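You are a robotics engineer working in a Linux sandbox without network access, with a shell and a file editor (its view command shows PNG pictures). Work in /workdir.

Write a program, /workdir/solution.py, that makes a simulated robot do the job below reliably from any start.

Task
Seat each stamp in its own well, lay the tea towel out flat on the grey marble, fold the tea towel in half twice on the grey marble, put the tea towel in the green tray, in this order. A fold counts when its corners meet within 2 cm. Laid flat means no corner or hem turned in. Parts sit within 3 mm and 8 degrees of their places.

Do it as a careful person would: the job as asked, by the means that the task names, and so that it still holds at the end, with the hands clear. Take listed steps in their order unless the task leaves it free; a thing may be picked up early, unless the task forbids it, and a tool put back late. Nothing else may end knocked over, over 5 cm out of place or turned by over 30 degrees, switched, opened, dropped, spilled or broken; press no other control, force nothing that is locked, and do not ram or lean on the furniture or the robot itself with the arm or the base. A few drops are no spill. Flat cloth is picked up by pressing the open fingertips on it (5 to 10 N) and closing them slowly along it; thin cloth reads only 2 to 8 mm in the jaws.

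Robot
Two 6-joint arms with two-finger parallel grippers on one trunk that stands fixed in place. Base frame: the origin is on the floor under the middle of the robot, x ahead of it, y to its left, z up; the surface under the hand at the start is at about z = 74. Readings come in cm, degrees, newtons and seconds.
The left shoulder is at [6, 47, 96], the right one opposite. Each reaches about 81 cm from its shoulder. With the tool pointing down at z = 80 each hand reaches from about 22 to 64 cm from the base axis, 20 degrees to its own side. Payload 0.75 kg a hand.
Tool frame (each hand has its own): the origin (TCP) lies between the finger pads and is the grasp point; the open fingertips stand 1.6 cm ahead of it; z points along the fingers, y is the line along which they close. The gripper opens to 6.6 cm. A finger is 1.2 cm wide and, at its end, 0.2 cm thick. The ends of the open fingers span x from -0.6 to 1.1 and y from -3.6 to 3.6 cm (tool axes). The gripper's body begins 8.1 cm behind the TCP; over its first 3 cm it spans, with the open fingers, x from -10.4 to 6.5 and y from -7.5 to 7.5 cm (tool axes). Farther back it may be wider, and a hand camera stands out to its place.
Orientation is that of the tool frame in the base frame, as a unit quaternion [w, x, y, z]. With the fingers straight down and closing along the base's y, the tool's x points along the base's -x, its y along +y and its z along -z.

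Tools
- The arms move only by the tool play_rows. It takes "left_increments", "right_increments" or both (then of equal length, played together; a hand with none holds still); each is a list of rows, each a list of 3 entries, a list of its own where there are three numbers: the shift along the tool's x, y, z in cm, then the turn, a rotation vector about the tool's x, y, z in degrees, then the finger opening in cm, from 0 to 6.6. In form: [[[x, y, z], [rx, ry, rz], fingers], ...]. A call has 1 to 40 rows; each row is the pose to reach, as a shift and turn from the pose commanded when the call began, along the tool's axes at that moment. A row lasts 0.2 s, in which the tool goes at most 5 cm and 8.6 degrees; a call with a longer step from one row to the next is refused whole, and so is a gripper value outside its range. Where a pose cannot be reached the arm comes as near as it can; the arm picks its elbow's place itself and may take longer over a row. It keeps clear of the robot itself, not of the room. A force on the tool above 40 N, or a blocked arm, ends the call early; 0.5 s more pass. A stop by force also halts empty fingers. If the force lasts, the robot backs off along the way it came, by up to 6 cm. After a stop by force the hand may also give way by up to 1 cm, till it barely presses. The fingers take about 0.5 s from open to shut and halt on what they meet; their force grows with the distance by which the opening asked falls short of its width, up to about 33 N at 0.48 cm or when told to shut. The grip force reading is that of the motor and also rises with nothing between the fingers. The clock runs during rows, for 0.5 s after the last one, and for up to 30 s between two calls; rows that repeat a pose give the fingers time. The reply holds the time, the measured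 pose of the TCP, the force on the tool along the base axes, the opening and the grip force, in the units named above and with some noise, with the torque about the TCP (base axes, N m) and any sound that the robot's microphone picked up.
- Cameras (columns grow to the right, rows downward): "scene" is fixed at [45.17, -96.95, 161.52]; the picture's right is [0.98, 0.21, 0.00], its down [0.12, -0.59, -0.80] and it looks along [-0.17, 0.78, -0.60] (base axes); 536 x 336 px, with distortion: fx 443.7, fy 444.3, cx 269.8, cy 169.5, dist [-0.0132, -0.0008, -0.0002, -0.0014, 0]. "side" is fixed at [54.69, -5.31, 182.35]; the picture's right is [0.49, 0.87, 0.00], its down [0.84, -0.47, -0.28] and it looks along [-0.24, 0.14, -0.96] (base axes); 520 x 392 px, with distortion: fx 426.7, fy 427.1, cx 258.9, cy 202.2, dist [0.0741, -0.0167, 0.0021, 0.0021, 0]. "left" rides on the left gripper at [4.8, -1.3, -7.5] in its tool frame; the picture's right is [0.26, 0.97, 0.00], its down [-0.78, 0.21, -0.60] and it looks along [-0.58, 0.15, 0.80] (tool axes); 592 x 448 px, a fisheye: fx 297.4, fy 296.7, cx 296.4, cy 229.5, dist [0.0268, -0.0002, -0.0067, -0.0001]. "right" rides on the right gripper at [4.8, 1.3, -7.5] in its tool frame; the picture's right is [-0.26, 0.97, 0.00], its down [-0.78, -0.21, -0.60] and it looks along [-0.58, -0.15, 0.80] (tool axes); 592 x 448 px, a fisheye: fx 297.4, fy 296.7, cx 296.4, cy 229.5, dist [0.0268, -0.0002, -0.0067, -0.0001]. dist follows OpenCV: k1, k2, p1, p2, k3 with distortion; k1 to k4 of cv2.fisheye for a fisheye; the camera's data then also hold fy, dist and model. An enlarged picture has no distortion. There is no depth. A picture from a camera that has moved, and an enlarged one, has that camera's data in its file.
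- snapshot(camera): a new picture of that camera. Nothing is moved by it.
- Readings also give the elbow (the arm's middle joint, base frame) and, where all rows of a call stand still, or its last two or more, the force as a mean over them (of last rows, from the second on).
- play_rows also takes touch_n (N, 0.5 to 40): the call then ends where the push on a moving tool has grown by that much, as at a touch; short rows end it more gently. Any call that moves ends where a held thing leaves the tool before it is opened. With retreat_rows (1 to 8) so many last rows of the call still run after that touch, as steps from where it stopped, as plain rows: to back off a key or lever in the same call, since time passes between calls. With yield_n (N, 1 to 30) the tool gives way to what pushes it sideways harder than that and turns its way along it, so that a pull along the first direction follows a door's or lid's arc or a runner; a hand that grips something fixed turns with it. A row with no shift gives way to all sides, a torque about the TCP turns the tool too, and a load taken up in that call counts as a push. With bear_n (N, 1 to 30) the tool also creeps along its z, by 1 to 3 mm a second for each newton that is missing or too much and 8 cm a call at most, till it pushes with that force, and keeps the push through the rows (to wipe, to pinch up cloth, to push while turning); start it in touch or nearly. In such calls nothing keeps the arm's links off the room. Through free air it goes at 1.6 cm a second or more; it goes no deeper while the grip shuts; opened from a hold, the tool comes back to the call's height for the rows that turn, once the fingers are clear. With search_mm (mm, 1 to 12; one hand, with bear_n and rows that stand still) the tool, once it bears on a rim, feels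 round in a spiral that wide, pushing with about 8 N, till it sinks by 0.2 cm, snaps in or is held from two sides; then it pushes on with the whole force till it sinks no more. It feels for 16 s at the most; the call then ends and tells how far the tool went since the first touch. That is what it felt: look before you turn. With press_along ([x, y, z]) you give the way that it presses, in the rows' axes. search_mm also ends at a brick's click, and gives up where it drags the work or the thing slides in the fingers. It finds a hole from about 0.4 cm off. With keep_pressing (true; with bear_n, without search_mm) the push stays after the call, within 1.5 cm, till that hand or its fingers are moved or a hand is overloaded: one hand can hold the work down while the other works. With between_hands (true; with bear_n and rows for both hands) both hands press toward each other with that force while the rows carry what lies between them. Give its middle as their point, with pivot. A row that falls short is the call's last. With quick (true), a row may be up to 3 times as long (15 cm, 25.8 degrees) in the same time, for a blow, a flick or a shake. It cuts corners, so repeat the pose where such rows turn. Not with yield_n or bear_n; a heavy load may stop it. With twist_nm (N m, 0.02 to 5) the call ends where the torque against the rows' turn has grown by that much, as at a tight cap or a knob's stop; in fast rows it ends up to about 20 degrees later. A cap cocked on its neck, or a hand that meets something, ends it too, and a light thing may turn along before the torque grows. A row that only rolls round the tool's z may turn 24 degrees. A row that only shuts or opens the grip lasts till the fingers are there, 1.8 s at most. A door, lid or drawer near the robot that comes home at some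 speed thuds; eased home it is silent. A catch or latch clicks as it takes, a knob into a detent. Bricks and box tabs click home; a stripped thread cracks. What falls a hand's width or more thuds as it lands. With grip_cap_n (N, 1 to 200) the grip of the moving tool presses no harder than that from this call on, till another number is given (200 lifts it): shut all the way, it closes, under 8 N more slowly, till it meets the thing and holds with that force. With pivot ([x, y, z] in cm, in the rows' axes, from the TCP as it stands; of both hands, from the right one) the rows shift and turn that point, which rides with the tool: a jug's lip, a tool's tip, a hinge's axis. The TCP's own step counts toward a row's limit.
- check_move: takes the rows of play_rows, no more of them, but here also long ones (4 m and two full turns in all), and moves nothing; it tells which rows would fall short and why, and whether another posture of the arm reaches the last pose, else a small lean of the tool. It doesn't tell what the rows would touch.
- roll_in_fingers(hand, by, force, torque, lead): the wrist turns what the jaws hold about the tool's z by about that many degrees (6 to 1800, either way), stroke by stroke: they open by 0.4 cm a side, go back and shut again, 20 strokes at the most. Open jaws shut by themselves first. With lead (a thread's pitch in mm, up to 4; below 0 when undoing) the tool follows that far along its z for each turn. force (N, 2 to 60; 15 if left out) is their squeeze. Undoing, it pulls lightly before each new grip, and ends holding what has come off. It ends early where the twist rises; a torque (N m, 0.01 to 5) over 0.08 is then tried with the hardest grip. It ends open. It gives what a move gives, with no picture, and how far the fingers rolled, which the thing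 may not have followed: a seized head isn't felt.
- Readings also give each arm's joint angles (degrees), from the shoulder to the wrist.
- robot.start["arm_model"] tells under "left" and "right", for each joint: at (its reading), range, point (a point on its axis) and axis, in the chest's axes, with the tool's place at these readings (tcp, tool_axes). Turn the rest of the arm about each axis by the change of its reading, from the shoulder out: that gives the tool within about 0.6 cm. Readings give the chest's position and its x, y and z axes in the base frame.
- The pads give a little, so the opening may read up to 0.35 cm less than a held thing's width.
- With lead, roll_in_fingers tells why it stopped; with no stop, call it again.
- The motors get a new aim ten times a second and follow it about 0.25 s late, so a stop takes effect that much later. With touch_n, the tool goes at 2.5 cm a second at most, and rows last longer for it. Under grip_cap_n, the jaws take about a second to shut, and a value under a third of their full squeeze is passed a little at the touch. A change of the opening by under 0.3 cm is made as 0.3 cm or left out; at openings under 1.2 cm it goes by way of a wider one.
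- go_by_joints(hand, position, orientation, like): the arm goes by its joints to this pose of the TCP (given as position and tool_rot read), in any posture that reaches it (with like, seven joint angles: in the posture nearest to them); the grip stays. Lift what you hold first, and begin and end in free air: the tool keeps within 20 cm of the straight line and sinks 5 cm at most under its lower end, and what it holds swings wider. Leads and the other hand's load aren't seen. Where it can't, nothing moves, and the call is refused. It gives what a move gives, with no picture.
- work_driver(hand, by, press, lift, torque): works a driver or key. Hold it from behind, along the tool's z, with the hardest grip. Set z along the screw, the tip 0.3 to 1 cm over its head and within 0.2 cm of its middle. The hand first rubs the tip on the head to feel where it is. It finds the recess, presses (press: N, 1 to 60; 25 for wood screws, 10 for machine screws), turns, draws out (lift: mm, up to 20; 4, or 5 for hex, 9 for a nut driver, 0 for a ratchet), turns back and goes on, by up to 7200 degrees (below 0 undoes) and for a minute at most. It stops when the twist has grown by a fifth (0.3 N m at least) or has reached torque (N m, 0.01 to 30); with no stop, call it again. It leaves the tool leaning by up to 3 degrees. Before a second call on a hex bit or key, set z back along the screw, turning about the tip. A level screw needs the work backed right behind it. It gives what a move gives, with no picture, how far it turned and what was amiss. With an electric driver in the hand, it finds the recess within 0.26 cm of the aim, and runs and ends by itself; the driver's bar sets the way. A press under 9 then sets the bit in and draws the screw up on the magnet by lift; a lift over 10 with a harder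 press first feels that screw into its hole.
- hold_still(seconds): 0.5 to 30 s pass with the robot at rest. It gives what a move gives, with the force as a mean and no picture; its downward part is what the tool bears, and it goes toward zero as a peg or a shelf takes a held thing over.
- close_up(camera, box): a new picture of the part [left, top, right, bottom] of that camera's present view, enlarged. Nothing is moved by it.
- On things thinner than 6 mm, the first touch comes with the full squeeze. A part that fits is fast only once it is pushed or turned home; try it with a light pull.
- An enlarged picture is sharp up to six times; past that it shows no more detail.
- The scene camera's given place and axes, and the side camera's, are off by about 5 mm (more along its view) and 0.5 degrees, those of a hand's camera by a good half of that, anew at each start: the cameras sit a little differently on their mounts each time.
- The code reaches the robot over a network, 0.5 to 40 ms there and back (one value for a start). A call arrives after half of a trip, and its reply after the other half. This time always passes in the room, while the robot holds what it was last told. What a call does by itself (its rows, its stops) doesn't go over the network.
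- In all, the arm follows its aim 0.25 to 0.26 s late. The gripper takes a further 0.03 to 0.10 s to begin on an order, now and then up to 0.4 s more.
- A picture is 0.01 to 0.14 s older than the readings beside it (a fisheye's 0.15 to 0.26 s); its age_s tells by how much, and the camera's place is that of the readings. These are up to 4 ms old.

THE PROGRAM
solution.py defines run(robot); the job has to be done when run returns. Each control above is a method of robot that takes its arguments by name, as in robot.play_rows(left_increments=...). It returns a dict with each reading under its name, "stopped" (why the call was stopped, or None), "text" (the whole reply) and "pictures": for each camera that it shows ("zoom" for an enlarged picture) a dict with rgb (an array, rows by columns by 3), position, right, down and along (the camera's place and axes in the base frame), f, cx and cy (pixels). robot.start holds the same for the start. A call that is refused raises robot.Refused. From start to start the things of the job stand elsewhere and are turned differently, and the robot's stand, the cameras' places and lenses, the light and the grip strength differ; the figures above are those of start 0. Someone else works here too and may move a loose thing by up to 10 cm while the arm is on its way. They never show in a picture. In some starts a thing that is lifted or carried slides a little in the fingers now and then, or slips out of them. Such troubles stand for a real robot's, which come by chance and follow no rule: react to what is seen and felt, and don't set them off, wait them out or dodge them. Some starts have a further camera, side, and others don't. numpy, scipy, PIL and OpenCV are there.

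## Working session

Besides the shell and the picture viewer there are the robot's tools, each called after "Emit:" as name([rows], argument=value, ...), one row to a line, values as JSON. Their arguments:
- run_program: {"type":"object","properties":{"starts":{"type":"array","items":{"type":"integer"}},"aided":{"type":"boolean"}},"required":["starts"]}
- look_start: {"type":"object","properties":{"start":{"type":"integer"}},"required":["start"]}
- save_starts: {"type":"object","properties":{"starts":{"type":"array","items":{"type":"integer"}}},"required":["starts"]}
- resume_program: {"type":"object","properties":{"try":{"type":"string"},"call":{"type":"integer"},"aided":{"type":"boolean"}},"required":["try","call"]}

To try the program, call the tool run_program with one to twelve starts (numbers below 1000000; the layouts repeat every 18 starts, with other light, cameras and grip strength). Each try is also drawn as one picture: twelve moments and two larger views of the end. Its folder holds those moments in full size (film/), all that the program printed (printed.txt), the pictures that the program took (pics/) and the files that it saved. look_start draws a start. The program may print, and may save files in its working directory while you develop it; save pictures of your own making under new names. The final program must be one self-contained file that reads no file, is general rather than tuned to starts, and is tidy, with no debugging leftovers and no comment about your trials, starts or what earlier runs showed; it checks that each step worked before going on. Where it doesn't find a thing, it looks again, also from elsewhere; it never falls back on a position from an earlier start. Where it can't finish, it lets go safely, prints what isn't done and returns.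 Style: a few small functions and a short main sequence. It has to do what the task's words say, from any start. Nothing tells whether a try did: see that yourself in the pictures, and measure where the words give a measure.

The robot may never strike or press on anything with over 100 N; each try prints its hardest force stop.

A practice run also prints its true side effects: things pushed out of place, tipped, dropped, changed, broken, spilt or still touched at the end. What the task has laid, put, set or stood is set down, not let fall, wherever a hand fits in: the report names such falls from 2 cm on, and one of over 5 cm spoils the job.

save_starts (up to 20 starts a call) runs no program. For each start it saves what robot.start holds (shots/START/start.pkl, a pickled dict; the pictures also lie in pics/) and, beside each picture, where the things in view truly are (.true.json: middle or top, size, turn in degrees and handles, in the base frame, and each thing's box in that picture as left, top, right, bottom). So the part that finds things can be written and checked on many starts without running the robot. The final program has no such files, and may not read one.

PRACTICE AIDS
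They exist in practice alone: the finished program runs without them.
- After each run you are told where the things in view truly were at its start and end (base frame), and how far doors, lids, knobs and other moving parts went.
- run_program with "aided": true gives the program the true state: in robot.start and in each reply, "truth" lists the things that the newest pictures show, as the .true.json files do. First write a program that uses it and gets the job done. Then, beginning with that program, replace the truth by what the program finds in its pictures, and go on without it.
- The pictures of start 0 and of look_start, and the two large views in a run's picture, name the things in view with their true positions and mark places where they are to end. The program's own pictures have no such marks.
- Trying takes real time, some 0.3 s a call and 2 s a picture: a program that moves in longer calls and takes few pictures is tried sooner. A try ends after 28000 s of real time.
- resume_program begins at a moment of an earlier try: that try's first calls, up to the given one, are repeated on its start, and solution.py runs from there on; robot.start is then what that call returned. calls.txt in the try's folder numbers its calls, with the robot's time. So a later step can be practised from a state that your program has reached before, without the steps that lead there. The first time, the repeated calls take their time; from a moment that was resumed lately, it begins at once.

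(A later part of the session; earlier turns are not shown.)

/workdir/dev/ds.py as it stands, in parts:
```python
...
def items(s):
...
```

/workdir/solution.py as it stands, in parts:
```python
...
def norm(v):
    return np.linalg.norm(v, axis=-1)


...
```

Emit:
run_program(starts=[300,301,302,303,304,305,306,307,308,309], aided=false)

```text
start 300: the program ran to its end; ended at 1091 s after 677 calls; force stops 0; side effects: none; picture: runs/086_start300/film.png
truly, at the start (base frame, cm): round biscuit stamp middle [27.1, -26.4, 77.2], turned -32.0 degrees; square biscuit stamp middle [41.4, -15.5, 77.2], turned -179.0 degrees; six-sided biscuit stamp middle [41.4, -28.4, 77.2], turned -1.0 degrees; oval biscuit stamp middle [34.5, -21.5, 77.2], turned -40.0 degrees; three-sided biscuit stamp middle [33.3, -29.0, 77.2], turned -171.0 degrees; diamond biscuit stamp middle [28.0, -14.3, 77.2], turned -120.0 degrees; oblong biscuit stamp middle [40.7, -21.5, 77.2], turned -80.0 degrees; tea towel middle [40.5, 22.3, 75.9], its own corners [[41.2, 8.2, 74.1], [46.8, 20.7, 74.1], [35.6, 32.8, 74.1], [34.4, 24.5, 75.4]], 21% lying open; grey marble top [41.0, 15.0, 74.0], turned -90.0 degrees; towel tray top [40.0, 47.9, 74.4], turned -93.0 degrees; drying board middle [40.5, -21.5, 74.5], turned -90.0 degrees; stamp holder middle [50.8, -21.5, 75.8], turned -90.0 degrees; skinning box front clip middle [37.0, -35.1, 74.6], turned to 0.0 degrees (shut 0.0, open 90.0); green tray middle [40.0, 47.9, 75.1], turned -93.0 degrees; skinning box lid middle [37.0, -42.5, 75.7], turned -180.0 degrees; skinning box right clip middle [26.7, -42.5, 74.6], turned to 0.0 degrees (shut 0.0, open 90.0)
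truly, at the end (base frame, cm): round biscuit stamp middle [53.6, -14.0, 78.0], turned -32.0 degrees; square biscuit stamp middle [53.5, -19.0, 78.0], turned -180.0 degrees; six-sided biscuit stamp middle [53.6, -24.0, 78.0], turned -30.0 degrees; oval biscuit stamp middle [53.4, -29.0, 78.0], turned -91.0 degrees; three-sided biscuit stamp middle [47.6, -15.8, 78.0], turned 150.0 degrees; diamond biscuit stamp middle [48.0, -21.5, 78.0], turned -90.0 degrees; oblong biscuit stamp middle [48.1, -27.9, 78.0], turned -90.0 degrees; tea towel middle [39.5, 48.1, 74.8], its own corners [[49.8, 40.0, 75.1], [50.2, 41.3, 75.6], [50.6, 41.1, 74.7], [50.8, 41.0, 74.9]], 26% lying open; grey marble top [41.0, 15.0, 74.0], turned -90.0 degrees; towel tray top [40.0, 47.9, 74.4], turned -93.0 degrees; grid middle [30.5, -64.0, 76.4], turned -90.0 degrees; blue thrust collar middle [27.0, 72.0, 74.6], turned -90.0 degrees; skinning box back clip middle [37.0, -49.8, 74.6], turned to 0.0 degrees (shut 0.0, open 90.0); skinning box right clip middle [26.7, -42.5, 74.6], turned to 0.0 degrees (shut 0.0, open 90.0); feed auger middle [27.0, 77.5, 75.6], turned -90.0 degrees; green tray middle [40.0, 47.9, 75.1], turned -93.0 degrees
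truly, parts that move: skinning box front clip turns from 0 (shut) to 90 (open) degrees: 0 at the start, 0 to 0 on the way, 0 at the end; skinning box right clip turns from 0 (shut) to 90 (open) degrees: 0 at the start, 0 to 0 on the way, 0 at the end; skinning box back clip turns from 0 (shut) to 90 (open) degrees: 0 at the start, 0 to 0 on the way, 0 at the end; skinning box left clip turns from 0 (shut) to 90 (open) degrees: 0 at the start, 0 to 0 on the way, 0 at the end
the first fold came out crooked; starting anew
the first fold came out crooked; starting anew
not done: a neat second fold

start 301: the program ran to its end; ended at 745 s after 491 calls; force stops 0; side effects: none; picture: runs/086_start301/film.png
truly, at the start (base frame, cm): round biscuit stamp middle [28.0, -28.7, 77.2], turned -90.0 degrees; square biscuit stamp middle [34.5, -14.3, 77.2], turned -65.0 degrees; six-sided biscuit stamp middle [40.4, -13.6, 77.2], turned 109.0 degrees; oval biscuit stamp middle [34.5, -21.5, 77.2], turned -40.0 degrees; three-sided biscuit stamp middle [35.0, -29.1, 77.2], turned -125.0 degrees; diamond biscuit stamp middle [28.0, -14.3, 77.2], turned -120.0 degrees; oblong biscuit stamp middle [40.7, -21.5, 77.2], turned -80.0 degrees; tea towel middle [41.3, 16.9, 75.7], its own corners [[40.6, 2.8, 74.1], [47.1, 16.2, 74.1], [35.8, 28.5, 74.1], [44.8, 20.7, 77.6]], 21% lying open; grey marble top [41.0, 15.0, 74.0], turned -90.0 degrees; towel tray top [40.9, 48.0, 74.4], turned -95.0 degrees; drying board middle [40.5, -21.5, 74.5], turned -90.0 degrees; stamp holder middle [50.8, -21.5, 75.8], turned -90.0 degrees; skinning box front clip middle [37.0, -35.1, 74.6], turned to 0.0 degrees (shut 0.0, open 90.0); skinning box lid middle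 [37.0, -42.5, 75.7], turned -180.0 degrees; skinning box right clip middle [26.7, -42.5, 74.6], turned to 0.0 degrees (shut 0.0, open 90.0); skinning box left clip middle [47.3, -42.5, 74.6], turned to 0.0 degrees (shut 0.0, open 90.0)
truly, at the end (base frame, cm): round biscuit stamp middle [53.4, -14.0, 78.0], turned -91.0 degrees; square biscuit stamp middle [53.3, -19.0, 78.0], turned -90.0 degrees; six-sided biscuit stamp middle [53.3, -24.0, 78.0], turned 90.0 degrees; oval biscuit stamp middle [53.3, -29.0, 78.0], turned -90.0 degrees; three-sided biscuit stamp middle [48.2, -15.3, 78.0], turned -90.0 degrees; diamond biscuit stamp middle [47.8, -21.5, 78.0], turned -90.0 degrees; oblong biscuit stamp middle [47.8, -28.0, 78.0], turned -90.0 degrees; tea towel middle [39.7, 49.5, 74.8], its own corners [[50.2, 41.8, 74.7], [49.9, 41.8, 74.5], [50.1, 42.2, 75.3], [50.0, 41.8, 75.2]], 25% lying open; grey marble top [41.0, 15.0, 74.0], turned -90.0 degrees; towel tray top [40.9, 48.0, 74.4], turned -95.0 degrees; grid middle [30.5, -64.0, 76.4], turned -90.0 degrees; skinning box back clip middle [37.0, -49.9, 74.6], turned to 0.0 degrees (shut 0.0, open 90.0); blue thrust collar middle [27.0, 72.0, 74.6], turned -90.0 degrees; skinning box right clip middle [26.7, -42.5, 74.6], turned to 0.0 degrees (shut 0.0, open 90.0); feed auger middle [27.0, 77.5, 75.6], turned -90.0 degrees; green tray middle [40.9, 48.0, 75.1], turned -95.0 degrees
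truly, parts that move: skinning box front clip turns from 0 (shut) to 90 (open) degrees: 0 at the start, 0 to 0 on the way, 0 at the end; skinning box right clip turns from 0 (shut) to 90 (open) degrees: 0 at the start, 0 to 0 on the way, 0 at the end; skinning box left clip turns from 0 (shut) to 90 (open) degrees: 0 at the start, 0 to 0 on the way, 0 at the end; skinning box back clip turns from 0 (shut) to 90 (open) degrees: 0 at the start, 0 to 0 on the way, 0 at the end
the six-sided stamp was not seen standing where it was expected; looking again
done

start 302: the program ran to its end; ended at 1254 s after 792 calls; force stops 0; side effects: none; picture: runs/086_start302/film.png
truly, at the start (base frame, cm): round biscuit stamp middle [28.0, -28.7, 77.2], turned -90.0 degrees; square biscuit stamp middle [41.3, -13.2, 77.2], turned -43.0 degrees; six-sided biscuit stamp middle [28.0, -21.5, 77.2], turned -75.0 degrees; oval biscuit stamp middle [34.5, -21.5, 77.2], turned -40.0 degrees; three-sided biscuit stamp middle [35.1, -13.3, 77.2], turned -162.0 degrees; diamond biscuit stamp middle [28.0, -14.3, 77.2], turned -120.0 degrees; oblong biscuit stamp middle [39.8, -29.8, 77.2], turned 3.0 degrees; tea towel middle [42.9, 23.4, 75.9], its own corners [[41.9, 9.3, 74.1], [48.7, 23.0, 74.1], [36.9, 34.3, 74.1], [35.0, 26.7, 74.5]], 20% lying open; grey marble top [41.0, 15.0, 74.0], turned -90.0 degrees; towel tray top [41.1, 48.9, 74.4], turned -87.0 degrees; drying board middle [40.5, -21.5, 74.5], turned -90.0 degrees; stamp holder middle [50.8, -21.5, 75.8], turned -90.0 degrees; green tray middle [41.1, 48.9, 75.1], turned -87.0 degrees; skinning box front clip middle [37.0, -35.1, 74.6], turned to 0.0 degrees (shut 0.0, open 90.0); skinning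 box lid middle [37.0, -42.5, 75.7], turned -180.0 degrees
truly, at the end (base frame, cm): round biscuit stamp middle [53.6, -14.0, 78.0], turned -90.0 degrees; square biscuit stamp middle [53.5, -18.9, 78.0], turned 0.0 degrees; six-sided biscuit stamp middle [53.6, -24.0, 78.0], turned -90.0 degrees; oval biscuit stamp middle [53.5, -29.0, 78.0], turned -91.0 degrees; three-sided biscuit stamp middle [47.5, -15.8, 78.0], turned 151.0 degrees; diamond biscuit stamp middle [48.0, -21.6, 78.0], turned -90.0 degrees; oblong biscuit stamp middle [47.9, -28.0, 78.0], turned 90.0 degrees; tea towel middle [40.7, 50.2, 74.9], its own corners [[51.9, 44.0, 75.0], [50.7, 41.8, 74.5], [52.0, 44.4, 75.0], [52.1, 43.9, 75.7]], 26% lying open; grey marble top [41.0, 15.0, 74.0], turned -90.0 degrees; towel tray top [41.1, 48.9, 74.4], turned -87.0 degrees; grid middle [30.5, -64.0, 76.4], turned -90.0 degrees; skinning box back clip middle [37.0, -49.9, 74.6], turned to 0.0 degrees (shut 0.0, open 90.0); blue thrust collar middle [27.0, 72.0, 74.6], turned -90.0 degrees; skinning box right clip middle [26.7, -42.5, 74.6], turned to 0.0 degrees (shut 0.0, open 90.0); green tray middle [41.1, 48.9, 75.1], turned -87.0 degrees; feed auger middle [27.0, 77.5, 75.6], turned -90.0 degrees
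truly, parts that move: skinning box front clip turns from 0 (shut) to 90 (open) degrees: 0 at the start, 0 to 0 on the way, 0 at the end; skinning box back clip turns from 0 (shut) to 90 (open) degrees: 0 at the start, 0 to 0 on the way, 0 at the end; skinning box right clip turns from 0 (shut) to 90 (open) degrees: 0 at the start, 0 to 0 on the way, 0 at the end; skinning box left clip turns from 0 (shut) to 90 (open) degrees: 0 at the start, 0 to 0 on the way, 0 at the end; second window handle turns from 0 (shut) to 90 (open) degrees: 0 at the start, 0 to 0 on the way, 0 at the end
the arms were held up; starting anew
the trailing tip of the towel was not caught; starting anew
the towel is not where it was expected; starting anew
the trailing tip of the towel was not caught; starting anew
the arms were held up; starting anew
not done: a neat second fold

start 303: the program ran to its end; ended at 1126 s after 710 calls; force stops 0; side effects: none; picture: runs/086_start303/film.png
truly, at the start (base frame, cm): round biscuit stamp middle [27.6, -25.4, 77.2], turned 52.0 degrees; square biscuit stamp middle [41.7, -29.4, 77.2], turned -114.0 degrees; six-sided biscuit stamp middle [36.5, -12.8, 77.2], turned -109.0 degrees; oval biscuit stamp middle [34.5, -21.5, 77.2], turned -40.0 degrees; three-sided biscuit stamp middle [35.0, -29.1, 77.2], turned -125.0 degrees; diamond biscuit stamp middle [29.6, -15.7, 77.2], turned 6.0 degrees; oblong biscuit stamp middle [41.7, -17.1, 77.2], turned 80.0 degrees; tea towel middle [38.7, 14.9, 76.0], its own corners [[40.0, 1.8, 74.1], [44.3, 13.2, 74.1], [32.3, 27.4, 74.1], [35.4, 17.8, 77.2]], 20% lying open; grey marble top [41.0, 15.0, 74.0], turned -90.0 degrees; towel tray top [40.6, 48.8, 74.4], turned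 -93.0 degrees; drying board middle [40.5, -21.5, 74.5], turned -90.0 degrees; green tray middle [40.6, 48.8, 75.1], turned -93.0 degrees; stamp holder middle [50.8, -21.5, 75.8], turned -90.0 degrees; skinning box front clip middle [37.0, -35.1, 74.6], turned to 0.0 degrees (shut 0.0, open 90.0)
truly, at the end (base frame, cm): round biscuit stamp middle [53.4, -14.0, 78.0], turned 53.0 degrees; square biscuit stamp middle [53.4, -19.1, 78.0], turned -90.0 degrees; six-sided biscuit stamp middle [53.5, -24.1, 78.0], turned -90.0 degrees; oval biscuit stamp middle [53.6, -29.0, 78.0], turned -90.0 degrees; three-sided biscuit stamp middle [48.5, -15.3, 78.0], turned -90.0 degrees; diamond biscuit stamp middle [48.0, -21.4, 78.0], turned 90.0 degrees; oblong biscuit stamp middle [47.9, -28.0, 78.0], turned 90.0 degrees; tea towel middle [40.5, 49.8, 74.9], its own corners [[50.5, 41.4, 74.5], [50.1, 41.3, 74.8], [50.4, 41.5, 74.9], [49.4, 42.5, 75.1]], 25% lying open; grey marble top [41.0, 15.0, 74.0], turned -90.0 degrees; towel tray top [40.6, 48.8, 74.4], turned -93.0 degrees; grid middle [30.5, -64.0, 76.4], turned -90.0 degrees; skinning box back clip middle [37.0, -49.9, 74.6], turned to 0.0 degrees (shut 0.0, open 90.0); blue thrust collar middle [27.0, 72.0, 74.6], turned -90.0 degrees; skinning box right clip middle [26.7, -42.5, 74.6], turned to 0.0 degrees (shut 0.0, open 90.0); green tray middle [40.6, 48.8, 75.1], turned -93.0 degrees; feed auger middle [27.0, 77.5, 75.6], turned -90.0 degrees
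truly, parts that move: skinning box front clip turns from 0 (shut) to 90 (open) degrees: 0 at the start, 0 to 0 on the way, 0 at the end; skinning box back clip turns from 0 (shut) to 90 (open) degrees: 0 at the start, 0 to 0 on the way, 0 at the end; skinning box right clip turns from 0 (shut) to 90 (open) degrees: 0 at the start, 0 to 0 on the way, 0 at the end; skinning box left clip turns from 0 (shut) to 90 (open) degrees: 0 at the start, 0 to 0 on the way, 0 at the end; second window handle turns from 0 (shut) to 90 (open) degrees: 0 at the start, 0 to 0 on the way, 0 at the end
the trailing tip of the towel was not caught; starting anew
the trailing tip of the towel was not caught; starting anew
the first fold came out crooked; starting anew
done

start 304: the program ran to its end; ended at 1088 s after 697 calls; force stops 0; side effects: none; picture: runs/086_start304/film.png
truly, at the start (base frame, cm): round biscuit stamp middle [28.0, -28.7, 77.2], turned -90.0 degrees; square biscuit stamp middle [34.3, -13.0, 77.2], turned 147.0 degrees; six-sided biscuit stamp middle [28.0, -21.5, 77.2], turned -75.0 degrees; oval biscuit stamp middle [39.7, -21.9, 77.2], turned -86.0 degrees; three-sided biscuit stamp middle [35.0, -29.1, 77.2], turned -125.0 degrees; diamond biscuit stamp middle [28.0, -14.3, 77.2], turned -120.0 degrees; oblong biscuit stamp middle [41.3, -15.2, 77.2], turned -5.0 degrees; tea towel middle [41.9, 20.6, 75.9], its own corners [[42.8, 7.1, 74.1], [48.3, 19.0, 74.1], [36.8, 33.2, 74.1], [36.0, 21.5, 76.1]], 21% lying open; grey marble top [41.0, 15.0, 74.0], turned -90.0 degrees; towel tray top [41.1, 46.8, 74.4], turned -93.0 degrees; green tray middle [41.1, 46.8, 75.1], turned -93.0 degrees; drying board middle [40.5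, -21.5, 74.5], turned -90.0 degrees; yellow t-shirt middle [65.4, 49.7, 77.1], its own corners (two of the hem, then the upper outer ends) [[68.6, 50.8, 74.9], [66.0, 51.5, 74.1], [59.6, 58.3, 74.1], [68.1, 39.7, 74.2]], the middle of its top edge [61.0, 48.0, 74.2], 21% lying open; stamp holder middle [50.8, -21.5, 75.8], turned -90.0 degrees; skinning box front clip middle [37.0, -35.1, 74.6], turned to 0.0 degrees (shut 0.0, open 90.0)
truly, at the end (base frame, cm): round biscuit stamp middle [53.6, -14.0, 78.0], turned -90.0 degrees; square biscuit stamp middle [53.5, -19.1, 78.0], turned 180.0 degrees; six-sided biscuit stamp middle [53.5, -24.0, 78.0], turned -91.0 degrees; oval biscuit stamp middle [53.6, -29.1, 78.0], turned -85.0 degrees; three-sided biscuit stamp middle [48.4, -15.4, 78.0], turned -90.0 degrees; diamond biscuit stamp middle [48.0, -21.4, 78.0], turned -90.0 degrees; oblong biscuit stamp middle [48.0, -28.0, 78.0], turned -90.0 degrees; tea towel middle [40.8, 47.9, 74.9], its own corners [[51.5, 40.2, 74.8], [51.9, 41.7, 75.4], [51.0, 40.2, 74.5], [50.7, 40.0, 74.7]], 25% lying open; grey marble top [41.0, 15.0, 74.0], turned -90.0 degrees; towel tray top [41.1, 46.8, 74.4], turned -93.0 degrees; grid middle [30.5, -64.0, 76.4], turned -90.0 degrees; skinning box back clip middle [37.0, -49.9, 74.6], turned to 0.0 degrees (shut 0.0, open 90.0); blue thrust collar middle [27.0, 72.0, 74.6], turned -90.0 degrees; skinning box right clip middle [26.7, -42.5, 74.6], turned to 0.0 degrees (shut 0.0, open 90.0); skinning box middle [46.0, -64.0, 77.5], turned -90.0 degrees; feed auger middle [27.0, 77.5, 75.6], turned -90.0 degrees
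truly, parts that move: skinning box front clip turns from 0 (shut) to 90 (open) degrees: 0 at the start, 0 to 0 on the way, 0 at the end; skinning box back clip turns from 0 (shut) to 90 (open) degrees: 0 at the start, 0 to 0 on the way, 0 at the end; skinning box right clip turns from 0 (shut) to 90 (open) degrees: 0 at the start, 0 to 0 on the way, 0 at the end; skinning box left clip turns from 0 (shut) to 90 (open) degrees: 0 at the start, 0 to 0 on the way, 0 at the end; second window handle turns from 0 (shut) to 90 (open) degrees: 0 at the start, 0 to 0 on the way, 0 at the end
the oval stamp did not stay in the fingers; looking again
the fingers did not catch the towel; starting anew
not done: a neat second fold

start 305: the program ran to its end; ended at 1127 s after 732 calls; force stops 0; side effects: none; picture: runs/086_start305/film.png
truly, at the start (base frame, cm): round biscuit stamp middle [28.0, -28.7, 77.2], turned -90.0 degrees; square biscuit stamp middle [35.9, -11.6, 77.2], turned -72.0 degrees; six-sided biscuit stamp middle [32.0, -20.7, 77.2], turned -94.0 degrees; oval biscuit stamp middle [41.4, -28.2, 77.2], turned 171.0 degrees; three-sided biscuit stamp middle [35.0, -29.1, 77.2], turned -125.0 degrees; diamond biscuit stamp middle [28.0, -14.3, 77.2], turned -120.0 degrees; oblong biscuit stamp middle [38.9, -22.0, 77.2], turned 153.0 degrees; tea towel middle [34.9, 23.1, 75.9], its own corners [[37.4, 9.1, 74.1], [41.1, 23.6, 74.2], [27.9, 33.9, 74.1], [30.0, 25.8, 76.5]], 21% lying open; grey marble top [41.0, 15.0, 74.0], turned -90.0 degrees; towel tray top [39.2, 48.5, 74.4], turned -94.0 degrees; drying board middle [40.5, -21.5, 74.5], turned -90.0 degrees; stamp holder middle [50.8, -21.5, 75.8], turned -90.0 degrees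; green tray middle [39.2, 48.5, 75.1], turned -94.0 degrees; skinning box front clip middle [37.0, -35.1, 74.6], turned to 0.0 degrees (shut 0.0, open 90.0); skinning box lid middle [37.0, -42.5, 75.7], turned -180.0 degrees; skinning box right clip middle [26.7, -42.5, 74.6], turned to 0.0 degrees (shut 0.0, open 90.0)
truly, at the end (base frame, cm): round biscuit stamp middle [53.6, -14.1, 78.0], turned -82.0 degrees; square biscuit stamp middle [53.4, -19.1, 78.0], turned -90.0 degrees; six-sided biscuit stamp middle [53.5, -23.9, 78.0], turned -90.0 degrees; oval biscuit stamp middle [53.5, -29.0, 78.0], turned 90.0 degrees; three-sided biscuit stamp middle [48.4, -15.3, 78.0], turned -91.0 degrees; diamond biscuit stamp middle [48.0, -21.5, 78.0], turned -90.0 degrees; oblong biscuit stamp middle [47.9, -27.9, 78.0], turned 90.0 degrees; tea towel middle [39.3, 49.1, 74.9], its own corners [[50.8, 40.7, 74.7], [50.0, 42.0, 75.2], [47.4, 40.4, 74.5], [50.8, 43.0, 74.5]], 28% lying open; grey marble top [41.0, 15.0, 74.0], turned -90.0 degrees; towel tray top [39.2, 48.5, 74.4], turned -94.0 degrees; grid middle [30.5, -64.0, 76.4], turned -90.0 degrees; skinning box back clip middle [37.0, -49.9, 74.6], turned to 0.0 degrees (shut 0.0, open 90.0); blue thrust collar middle [27.0, 72.0, 74.6], turned -90.0 degrees; skinning box right clip middle [26.7, -42.5, 74.6], turned to 0.0 degrees (shut 0.0, open 90.0); green tray middle [39.2, 48.5, 75.1], turned -94.0 degrees; feed auger middle [27.0, 77.5, 75.6], turned -90.0 degrees
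truly, parts that move: skinning box front clip turns from 0 (shut) to 90 (open) degrees: 0 at the start, 0 to 0 on the way, 0 at the end; skinning box right clip turns from 0 (shut) to 90 (open) degrees: 0 at the start, 0 to 0 on the way, 0 at the end; skinning box back clip turns from 0 (shut) to 90 (open) degrees: 0 at the start, 0 to 0 on the way, 0 at the end; skinning box left clip turns from 0 (shut) to 90 (open) degrees: 0 at the start, 0 to 0 on the way, 0 at the end; second window handle turns from 0 (shut) to 90 (open) degrees: 0 at the start, 0 to 0 on the way, 0 at the end
the first fold came out crooked; starting anew
the corners of the towel were not caught; starting anew
the corners of the towel were not caught; starting anew
the corners of the towel were not caught; starting anew
the corners of the towel were not caught; starting anew
the corners of the towel were not caught; starting anew
not done: a neat first fold, a neat second fold

start 306: the program ran to its end; ended at 1193 s after 784 calls; force stops 0; side effects: none; picture: runs/086_start306/film.png
truly, at the start (base frame, cm): round biscuit stamp middle [28.8, -30.0, 77.2], turned -2.0 degrees; square biscuit stamp middle [34.5, -14.3, 77.2], turned -65.0 degrees; six-sided biscuit stamp middle [33.1, -20.7, 77.2], turned -178.0 degrees; oval biscuit stamp middle [40.5, -20.7, 77.2], turned -116.0 degrees; three-sided biscuit stamp middle [35.0, -29.1, 77.2], turned -125.0 degrees; diamond biscuit stamp middle [27.0, -23.3, 77.2], turned 98.0 degrees; oblong biscuit stamp middle [41.7, -14.4, 77.2], turned 112.0 degrees; tea towel middle [40.2, 24.0, 75.6], its own corners [[40.7, 9.8, 74.1], [46.1, 22.7, 74.1], [33.3, 34.6, 74.1], [37.0, 27.4, 76.8]], 24% lying open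; grey marble top [41.0, 15.0, 74.0], turned -90.0 degrees; towel tray top [39.9, 46.5, 74.4], turned -97.0 degrees; drying board middle [40.5, -21.5, 74.5], turned -90.0 degrees; stamp holder middle [50.8, -21.5, 75.8], turned -90.0 degrees; skinning box front clip middle [37.0, -35.1, 74.6], turned to 0.0 degrees (shut 0.0, open 90.0); green tray middle [39.9, 46.5, 75.1], turned -97.0 degrees; skinning box lid middle [37.0, -42.5, 75.7], turned -180.0 degrees; skinning box right clip middle [26.7, -42.5, 74.6], turned to 0.0 degrees (shut 0.0, open 90.0)
truly, at the end (base frame, cm): round biscuit stamp middle [53.4, -14.0, 78.0], turned -3.0 degrees; square biscuit stamp middle [53.4, -19.0, 78.0], turned -90.0 degrees; six-sided biscuit stamp middle [53.5, -24.1, 78.0], turned -150.0 degrees; oval biscuit stamp middle [53.4, -28.9, 78.0], turned -88.0 degrees; three-sided biscuit stamp middle [48.3, -15.3, 78.0], turned -90.0 degrees; diamond biscuit stamp middle [48.0, -21.6, 78.0], turned 90.0 degrees; oblong biscuit stamp middle [48.0, -27.9, 78.0], turned 90.0 degrees; tea towel middle [39.2, 45.8, 74.9], its own corners [[50.4, 38.0, 75.0], [47.6, 38.2, 75.1], [49.0, 38.6, 74.5], [48.8, 35.6, 74.5]], 28% lying open; grey marble top [41.0, 15.0, 74.0], turned -90.0 degrees; towel tray top [39.6, 45.2, 74.4], turned -96.0 degrees; grid middle [30.5, -64.0, 76.4], turned -90.0 degrees; blue thrust collar middle [27.0, 72.0, 74.6], turned -90.0 degrees; skinning box back clip middle [37.0, -49.9, 74.6], turned to 0.0 degrees (shut 0.0, open 90.0); skinning box right clip middle [26.7, -42.5, 74.6], turned to 0.0 degrees (shut 0.0, open 90.0); feed auger middle [27.0, 77.5, 75.6], turned -90.0 degrees; green tray middle [39.6, 45.2, 75.1], turned -96.0 degrees
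truly, parts that move: skinning box front clip turns from 0 (shut) to 90 (open) degrees: 0 at the start, 0 to 0 on the way, 0 at the end; skinning box right clip turns from 0 (shut) to 90 (open) degrees: 0 at the start, 0 to 0 on the way, 0 at the end; skinning box back clip turns from 0 (shut) to 90 (open) degrees: 0 at the start, 0 to 0 on the way, 0 at the end; skinning box left clip turns from 0 (shut) to 90 (open) degrees: 0 at the start, 0 to 0 on the way, 0 at the end; second window handle turns from 0 (shut) to 90 (open) degrees: 0 at the start, 0 to 0 on the way, 0 at the end
the trailing tip of the towel was not caught; starting anew
not done: a neat second fold

start 307: the program ran to its end; ended at 648 s after 450 calls; force stops 0; side effects: none; picture: runs/086_start307/film.png
truly, at the start (base frame, cm): round biscuit stamp middle [28.3, -16.9, 77.2], turned 33.0 degrees; square biscuit stamp middle [36.5, -2.5, 77.2], turned -56.0 degrees; six-sided biscuit stamp middle [35.4, -11.0, 77.2], turned 71.0 degrees; oval biscuit stamp middle [40.9, -20.3, 77.2], turned -6.0 degrees; three-sided biscuit stamp middle [35.0, -19.0, 77.2], turned -125.0 degrees; diamond biscuit stamp middle [27.3, -4.8, 77.2], turned 128.0 degrees; oblong biscuit stamp middle [40.7, -11.5, 77.2], turned -80.0 degrees; tea towel middle [39.9, 30.8, 75.8], its own corners [[41.3, 16.2, 74.1], [45.8, 30.3, 74.1], [33.0, 41.7, 74.1], [35.0, 32.3, 75.6]], 21% lying open; grey marble top [41.0, 25.0, 74.0], turned -90.0 degrees; towel tray top [39.2, 56.6, 74.4], turned -83.0 degrees; drying board middle [40.5, -11.5, 74.5], turned -90.0 degrees; stamp holder middle [50.8, -11.5, 75.8], turned -90.0 degrees; skinning box front clip middle [37.0, -25.1, 74.6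], turned to 0.0 degrees (shut 0.0, open 90.0); skinning box lid middle [37.0, -32.5, 75.7], turned -180.0 degrees; green tray middle [39.2, 56.6, 75.1], turned -83.0 degrees; skinning box right clip middle [26.7, -32.5, 74.6], turned to 0.0 degrees (shut 0.0, open 90.0)
truly, at the end (base frame, cm): round biscuit stamp middle [53.6, -4.0, 78.0], turned 67.0 degrees; square biscuit stamp middle [53.4, -9.1, 78.0], turned -90.0 degrees; six-sided biscuit stamp middle [53.6, -14.1, 78.0], turned 90.0 degrees; oval biscuit stamp middle [53.5, -19.0, 78.0], turned -90.0 degrees; three-sided biscuit stamp middle [48.5, -5.3, 78.0], turned -90.0 degrees; diamond biscuit stamp middle [48.1, -11.6, 78.0], turned 90.0 degrees; oblong biscuit stamp middle [48.1, -18.0, 78.0], turned -90.0 degrees; tea towel middle [37.5, 57.0, 74.8], its own corners [[28.5, 47.7, 76.1], [28.6, 47.5, 75.7], [29.1, 46.9, 74.8], [28.7, 48.2, 74.5]], 26% lying open; towel tray top [39.2, 56.6, 74.4], turned -83.0 degrees; grid middle [30.5, -54.0, 76.4], turned -90.0 degrees; green tray middle [39.2, 56.6, 75.1], turned -83.0 degrees; tray middle [32.0, -74.5, 74.8], turned -90.0 degrees; skinning box middle [46.0, -54.0, 77.5], turned -90.0 degrees; skinning box back clip middle [37.0, -39.8, 74.6], turned to 0.0 degrees (shut 0.0, open 90.0); blue thrust collar middle [27.0, 82.0, 74.6], turned -90.0 degrees; skinning box right clip middle [26.7, -32.5, 74.6], turned to 0.0 degrees (shut 0.0, open 90.0)
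truly, parts that move: skinning box front clip turns from 0 (shut) to 90 (open) degrees: 0 at the start, 0 to 0 on the way, 0 at the end; skinning box right clip turns from 0 (shut) to 90 (open) degrees: 0 at the start, 0 to 0 on the way, 0 at the end; skinning box back clip turns from 0 (shut) to 90 (open) degrees: 0 at the start, 0 to 0 on the way, 0 at the end; skinning box left clip turns from 0 (shut) to 90 (open) degrees: 0 at the start, 0 to 0 on the way, 0 at the end; second window handle turns from 0 (shut) to 90 (open) degrees: 0 at the start, 0 to 0 on the way, 0 at the end
the round stamp was not seen standing where it was expected; looking again
done

start 308: the program ran to its end; ended at 1124 s after 738 calls; force stops 0; side effects: none; picture: runs/086_start308/film.png
truly, at the start (base frame, cm): round biscuit stamp middle [28.0, -18.7, 77.2], turned -90.0 degrees; square biscuit stamp middle [40.8, -17.9, 77.2], turned -83.0 degrees; six-sided biscuit stamp middle [29.8, -11.9, 77.2], turned -71.0 degrees; oval biscuit stamp middle [35.8, -2.7, 77.2], turned -148.0 degrees; three-sided biscuit stamp middle [35.0, -19.1, 77.2], turned -125.0 degrees; diamond biscuit stamp middle [28.0, -4.3, 77.2], turned -120.0 degrees; oblong biscuit stamp middle [41.3, -6.9, 77.2], turned -108.0 degrees; tea towel middle [37.9, 28.4, 75.8], its own corners [[39.0, 15.1, 74.1], [43.9, 29.3, 74.1], [32.1, 39.6, 74.1], [32.9, 31.1, 76.6]], 20% lying open; grey marble top [41.0, 25.0, 74.0], turned -90.0 degrees; towel tray top [39.6, 56.6, 74.4], turned -78.0 degrees; drying board middle [40.5, -11.5, 74.5], turned -90.0 degrees; stamp holder middle [50.8, -11.5, 75.8], turned -90.0 degrees; skinning box front clip middle [37.0, -25.1, 74.6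], turned to 0.0 degrees (shut 0.0, open 90.0); skinning box lid middle [37.0, -32.5, 75.7], turned -180.0 degrees; skinning box right clip middle [26.7, -32.5, 74.6], turned to 0.0 degrees (shut 0.0, open 90.0); green tray middle [39.6, 56.6, 75.1], turned -78.0 degrees
truly, at the end (base frame, cm): round biscuit stamp middle [53.4, -4.1, 78.0], turned -62.0 degrees; square biscuit stamp middle [53.4, -9.1, 78.0], turned -90.0 degrees; six-sided biscuit stamp middle [53.6, -14.0, 78.0], turned -90.0 degrees; oval biscuit stamp middle [53.5, -19.1, 78.0], turned -90.0 degrees; three-sided biscuit stamp middle [48.4, -5.4, 78.0], turned -90.0 degrees; diamond biscuit stamp middle [48.0, -11.5, 78.0], turned -90.0 degrees; oblong biscuit stamp middle [47.9, -18.0, 78.0], turned -90.0 degrees; tea towel middle [38.7, 57.1, 74.9], its own corners [[32.8, 45.9, 74.7], [31.8, 46.6, 74.5], [30.5, 46.5, 75.8], [32.0, 45.7, 75.5]], 27% lying open; grey marble top [41.0, 25.0, 74.0], turned -90.0 degrees; towel tray top [39.6, 56.6, 74.4], turned -78.0 degrees; grid middle [30.5, -54.0, 76.4], turned -90.0 degrees; green tray middle [39.6, 56.6, 75.1], turned -78.0 degrees; tray middle [32.0, -74.5, 74.8], turned -90.0 degrees; skinning box middle [46.0, -54.0, 77.5], turned -90.0 degrees; skinning box back clip middle [37.0, -39.9, 74.6], turned to 0.0 degrees (shut 0.0, open 90.0); blue thrust collar middle [27.0, 82.0, 74.6], turned -90.0 degrees
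truly, parts that move: skinning box front clip turns from 0 (shut) to 90 (open) degrees: 0 at the start, 0 to 0 on the way, 0 at the end; skinning box right clip turns from 0 (shut) to 90 (open) degrees: 0 at the start, 0 to 0 on the way, 0 at the end; skinning box back clip turns from 0 (shut) to 90 (open) degrees: 0 at the start, 0 to 0 on the way, 0 at the end; skinning box left clip turns from 0 (shut) to 90 (open) degrees: 0 at the start, 0 to 0 on the way, 0 at the end; second window handle turns from 0 (shut) to 90 (open) degrees: 0 at the start, 0 to 0 on the way, 0 at the end
the first fold came out crooked; starting anew
not done: a neat second fold

start 309: the program ran to its end; ended at 1255 s after 779 calls; force stops 0; side effects: none; picture: runs/086_start309/film.png
truly, at the start (base frame, cm): round biscuit stamp middle [28.0, -28.7, 77.2], turned -90.0 degrees; square biscuit stamp middle [34.3, -12.0, 77.2], turned 57.0 degrees; six-sided biscuit stamp middle [28.0, -21.5, 77.2], turned -75.0 degrees; oval biscuit stamp middle [34.5, -21.5, 77.2], turned -40.0 degrees; three-sided biscuit stamp middle [40.1, -30.8, 77.2], turned -94.0 degrees; diamond biscuit stamp middle [28.0, -14.3, 77.2], turned -120.0 degrees; oblong biscuit stamp middle [39.5, -20.4, 77.2], turned -88.0 degrees; tea towel middle [39.1, 15.1, 76.0], its own corners [[41.6, 1.1, 74.1], [45.0, 14.7, 74.1], [32.0, 25.9, 74.1], [31.2, 15.6, 74.1]], 21% lying open; grey marble top [41.0, 15.0, 74.0], turned -90.0 degrees; towel tray top [39.0, 49.5, 74.4], turned -90.0 degrees; drying board middle [40.5, -21.5, 74.5], turned -90.0 degrees; stamp holder middle [50.8, -21.5, 75.8], turned -90.0 degrees; skinning box front clip middle [37.0, -35.1, 74.6], turned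 to 0.0 degrees (shut 0.0, open 90.0); skinning box lid middle [37.0, -42.5, 75.7], turned -180.0 degrees; skinning box right clip middle [26.7, -42.5, 74.6], turned to 0.0 degrees (shut 0.0, open 90.0); skinning box left clip middle [47.3, -42.5, 74.6], turned to 0.0 degrees (shut 0.0, open 90.0)
truly, at the end (base frame, cm): round biscuit stamp middle [53.6, -14.0, 78.0], turned -90.0 degrees; square biscuit stamp middle [53.5, -19.0, 78.0], turned 90.0 degrees; six-sided biscuit stamp middle [53.5, -24.1, 78.0], turned -90.0 degrees; oval biscuit stamp middle [53.5, -29.0, 78.0], turned -89.0 degrees; three-sided biscuit stamp middle [48.3, -15.3, 78.0], turned -90.0 degrees; diamond biscuit stamp middle [48.0, -21.6, 78.0], turned -90.0 degrees; oblong biscuit stamp middle [47.9, -27.8, 78.0], turned -90.0 degrees; tea towel middle [38.3, 50.4, 74.8], its own corners [[49.1, 42.9, 75.5], [49.8, 44.3, 74.6], [48.3, 41.4, 74.5], [49.0, 44.4, 74.5]], 26% lying open; grey marble top [41.0, 15.0, 74.0], turned -90.0 degrees; towel tray top [39.0, 49.5, 74.4], turned -90.0 degrees; grid middle [30.5, -64.0, 76.4], turned -90.0 degrees; skinning box back clip middle [37.0, -49.9, 74.6], turned to 0.0 degrees (shut 0.0, open 90.0); blue thrust collar middle [27.0, 72.0, 74.6], turned -90.0 degrees; green tray middle [39.0, 49.5, 75.1], turned -90.0 degrees; skinning box right clip middle [26.7, -42.5, 74.6], turned to 0.0 degrees (shut 0.0, open 90.0); skinning box middle [46.0, -64.0, 77.5], turned -90.0 degrees
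truly, parts that move: skinning box front clip turns from 0 (shut) to 90 (open) degrees: 0 at the start, 0 to 0 on the way, 0 at the end; skinning box right clip turns from 0 (shut) to 90 (open) degrees: 0 at the start, 0 to 0 on the way, 0 at the end; skinning box left clip turns from 0 (shut) to 90 (open) degrees: 0 at the start, 0 to 0 on the way, 0 at the end; skinning box back clip turns from 0 (shut) to 90 (open) degrees: 0 at the start, 0 to 0 on the way, 0 at the end; second window handle turns from 0 (shut) to 90 (open) degrees: 0 at the start, 0 to 0 on the way, 0 at the end
the fingers met something beside the towel; starting anew
not done: a neat first fold, a neat second fold
```

```bash
cd /workdir; cp solution.py dev/sol_086.py; cp -r dev/src dev/src_086; python3 - <<'E'
import numpy as np
C={300:[[49.8, 40.0, 75.1], [50.2, 41.3, 75.6], [50.6, 41.1, 74.7], [50.8, 41.0, 74.9]],
301:[[50.2, 41.8, 74.7], [49.9, 41.8, 74.5], [50.1, 42.2, 75.3], [50.0, 41.8, 75.2]],
302:[[51.9, 44.0, 75.0], [50.7, 41.8, 74.5], [52.0, 44.4, 75.0], [52.1, 43.9, 75.7]],
303:[[50.5, 41.4, 74.5], [50.1, 41.3, 74.8], [50.4, 41.5, 74.9], [49.4, 42.5, 75.1]],
304:[[51.5, 40.2, 74.8], [51.9, 41.7, 75.4], [51.0, 40.2, 74.5], [50.7, 40.0, 74.7]],
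305:[[50.8, 40.7, 74.7], [50.0, 42.0, 75.2], [47.4, 40.4, 74.5], [50.8, 43.0, 74.5]],
306:[[50.4, 38.0, 75.0], [47.6, 38.2, 75.1], [49.0, 38.6, 74.5], [48.8, 35.6, 74.5]],
307:[[28.5, 47.7, 76.1], [28.6, 47.5, 75.7], [29.1, 46.9, 74.8], [28.7, 48.2, 74.5]],
308:[[32.8, 45.9, 74.7], [31.8, 46.6, 74.5], [30.5, 46.5, 75.8], [32.0, 45.7, 75.5]],
309:[[49.1, 42.9, 75.5], [49.8, 44.3, 74.6], [48.3, 41.4, 74.5], [49.0, 44.4, 74.5]]}
for k,c in C.items():
    c=np.array(c); d=np.linalg.norm(c[:,None]-c,axis=2); d2=np.linalg.norm(c[:,None,:2]-c[:,:2],axis=2)
    print(k,'max3d %.2f max2d %.2f'%(d.max(),d2.max()),'01 23 03 12',d[0,1].round(1),d[2,3].round(1),d[0,3].round(1),d[1,2].round(1))
E
ls -la --time-style=full-iso runs | grep 086
```

```text
300 max3d 1.45 max2d 1.41 01 23 03 12 1.4 0.3 1.4 1.0
301 max3d 0.92 max2d 0.45 01 23 03 12 0.4 0.4 0.5 0.9
302 max3d 2.95 max2d 2.91 01 23 03 12 2.6 0.9 0.7 2.9
303 max3d 1.67 max2d 1.56 01 23 03 12 0.5 1.4 1.7 0.4
304 max3d 2.20 max2d 2.08 01 23 03 12 1.7 0.4 0.8 2.0
305 max3d 4.28 max2d 4.28 01 23 03 12 1.6 4.3 2.3 3.1
306 max3d 3.01 max2d 3.01 01 23 03 12 2.8 3.0 2.9 1.6
307 max3d 1.69 max2d 1.36 01 23 03 12 0.5 1.4 1.7 1.2
308 max3d 2.62 max2d 2.38 01 23 03 12 1.2 1.7 1.1 1.8
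309 max3d 3.27 max2d 3.26 01 23 03 12 1.8 3.1 1.8 3.3
drwxr-xr-x   5 agent agent  4096 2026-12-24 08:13:11.770862282 +0000 069_start5
drwxr-xr-x   4 agent agent  4096 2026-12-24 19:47:14.116384276 +0000 086_start300
drwxr-xr-x   4 agent agent  4096 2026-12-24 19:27:15.588340471 +0000 086_start301
drwxr-xr-x   4 agent agent  4096 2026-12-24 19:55:03.348401426 +0000 086_start302
drwxr-xr-x   4 agent agent  4096 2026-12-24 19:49:52.504390065 +0000 086_start303
drwxr-xr-x   4 agent agent  4096 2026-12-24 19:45:51.900381271 +0000 086_start304
drwxr-xr-x   4 agent agent  4096 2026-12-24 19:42:50.260374633 +0000 086_start305
drwxr-xr-x   4 agent agent  4096 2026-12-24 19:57:58.124407814 +0000 086_start306
drwxr-xr-x   4 agent agent  4096 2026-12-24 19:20:13.736325053 +0000 086_start307
drwxr-xr-x   4 agent agent  4096 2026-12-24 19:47:03.552383890 +0000 086_start308
drwxr-xr-x   4 agent agent  4096 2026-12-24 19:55:36.064402622 +0000 086_start309
```

```bash
cd /workdir; head -3 runs/086_start305/calls.txt | cut -c1-200; awk '{print}' runs/086_start305/calls.txt | cut -c1-110 | sed -n '490,560p'; grep -h -i -E "left the tool|blocked|force" runs/086_start30*/calls.txt | cut -c1-160 | head -20; for s in 300 301 303 307; do ls runs/086_start$s/pics | grep png | tail -22 | tr '\n' ' '; echo; done
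```

```text
1 2.4 s go_by_joints
2 3.5 s go_by_joints
3 4.5 s hold_still
490 734.3 s play_rows
491 741.0 s play_rows
492 742.3 s play_rows
493 743.1 s go_by_joints
494 751.6 s play_rows
495 753.8 s play_rows
496 755.3 s hold_still
497 761.7 s play_rows
498 764.2 s go_by_joints
499 765.2 s hold_still
500 765.2 s close_up
501 767.6 s play_rows
502 768.7 s play_rows
503 769.8 s play_rows
504 771.0 s play_rows
505 771.9 s play_rows
506 773.6 s play_rows
507 780.3 s play_rows
508 781.4 s play_rows
509 786.0 s play_rows
510 786.7 s play_rows
511 787.4 s play_rows
512 788.1 s play_rows
513 788.9 s play_rows
514 789.6 s play_rows
515 790.3 s play_rows
516 791.0 s play_rows
517 791.8 s play_rows
518 799.5 s play_rows
519 801.7 s play_rows
520 803.0 s play_rows
521 804.0 s play_rows
522 805.6 s go_by_joints
523 806.6 s hold_still
524 806.6 s close_up
525 808.7 s go_by_joints
526 809.7 s hold_still
527 809.7 s close_up
528 811.9 s play_rows
529 813.0 s play_rows
530 814.1 s play_rows
531 815.6 s play_rows
532 817.6 s play_rows
533 819.1 s play_rows
534 825.8 s play_rows
535 827.0 s play_rows
536 831.1 s play_rows
537 831.8 s play_rows
538 832.5 s play_rows
539 833.3 s play_rows
540 834.0 s play_rows
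541 836.4 s play_rows
542 838.4 s hold_still
543 839.8 s play_rows
544 841.5 s play_rows
545 843.9 s play_rows
546 845.2 s play_rows
547 846.5 s play_rows
548 848.4 s go_by_joints
549 850.0 s play_rows
550 852.5 s go_by_joints
551 853.2 s go_by_joints
552 854.1 s play_rows
553 856.4 s go_by_joints
554 857.4 s hold_still
555 857.4 s close_up
556 858.4 s play_rows
557 859.4 s go_by_joints
558 860.4 s hold_still
559 860.4 s close_up
560 863.2 s go_by_joints
462_zoom.png 483_zoom.png 507_zoom.png 510_zoom.png 539_zoom.png 543_zoom.png 546_zoom.png 549_zoom.png 574_zoom.png 577_zoom.png 596_zoom.png 620_zoom.png 623_zoom.png 652_zoom.png 656_zoom.png 659_zoom.png 662_zoom.png 687_zoom.png 692_zoom.png 717_zoom.png 721_zoom.png 732_zoom.png 
301_zoom.png 306_zoom.png 309_zoom.png 322_zoom.png 325_zoom.png 342_zoom.png 368_zoom.png 376_zoom.png 380_zoom.png 383_zoom.png 404_zoom.png 428_zoom.png 432_zoom.png 457_zoom.png 461_zoom.png 464_zoom.png 467_zoom.png 491_zoom.png 496_zoom.png 523_zoom.png 527_zoom.png 539_zoom.png 
545_zoom.png 549_zoom.png 560_zoom.png 564_zoom.png 567_zoom.png 570_zoom.png 595_zoom.png 598_zoom.png 617_zoom.png 638_zoom.png 641_zoom.png 670_zoom.png 674_zoom.png 684_zoom.png 688_zoom.png 691_zoom.png 694_zoom.png 717_zoom.png 722_zoom.png 749_zoom.png 753_zoom.png 765_zoom.png 
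265_zoom.png 273_zoom.png 286_zoom.png 292_zoom.png 296_zoom.png 301_zoom.png 306_zoom.png 309_zoom.png 330_zoom.png 355_zoom.png 358_zoom.png 385_zoom.png 389_zoom.png 410_zoom.png 414_zoom.png 417_zoom.png 420_zoom.png 449_zoom.png 454_zoom.png 480_zoom.png 484_zoom.png 496_zoom.png 
```

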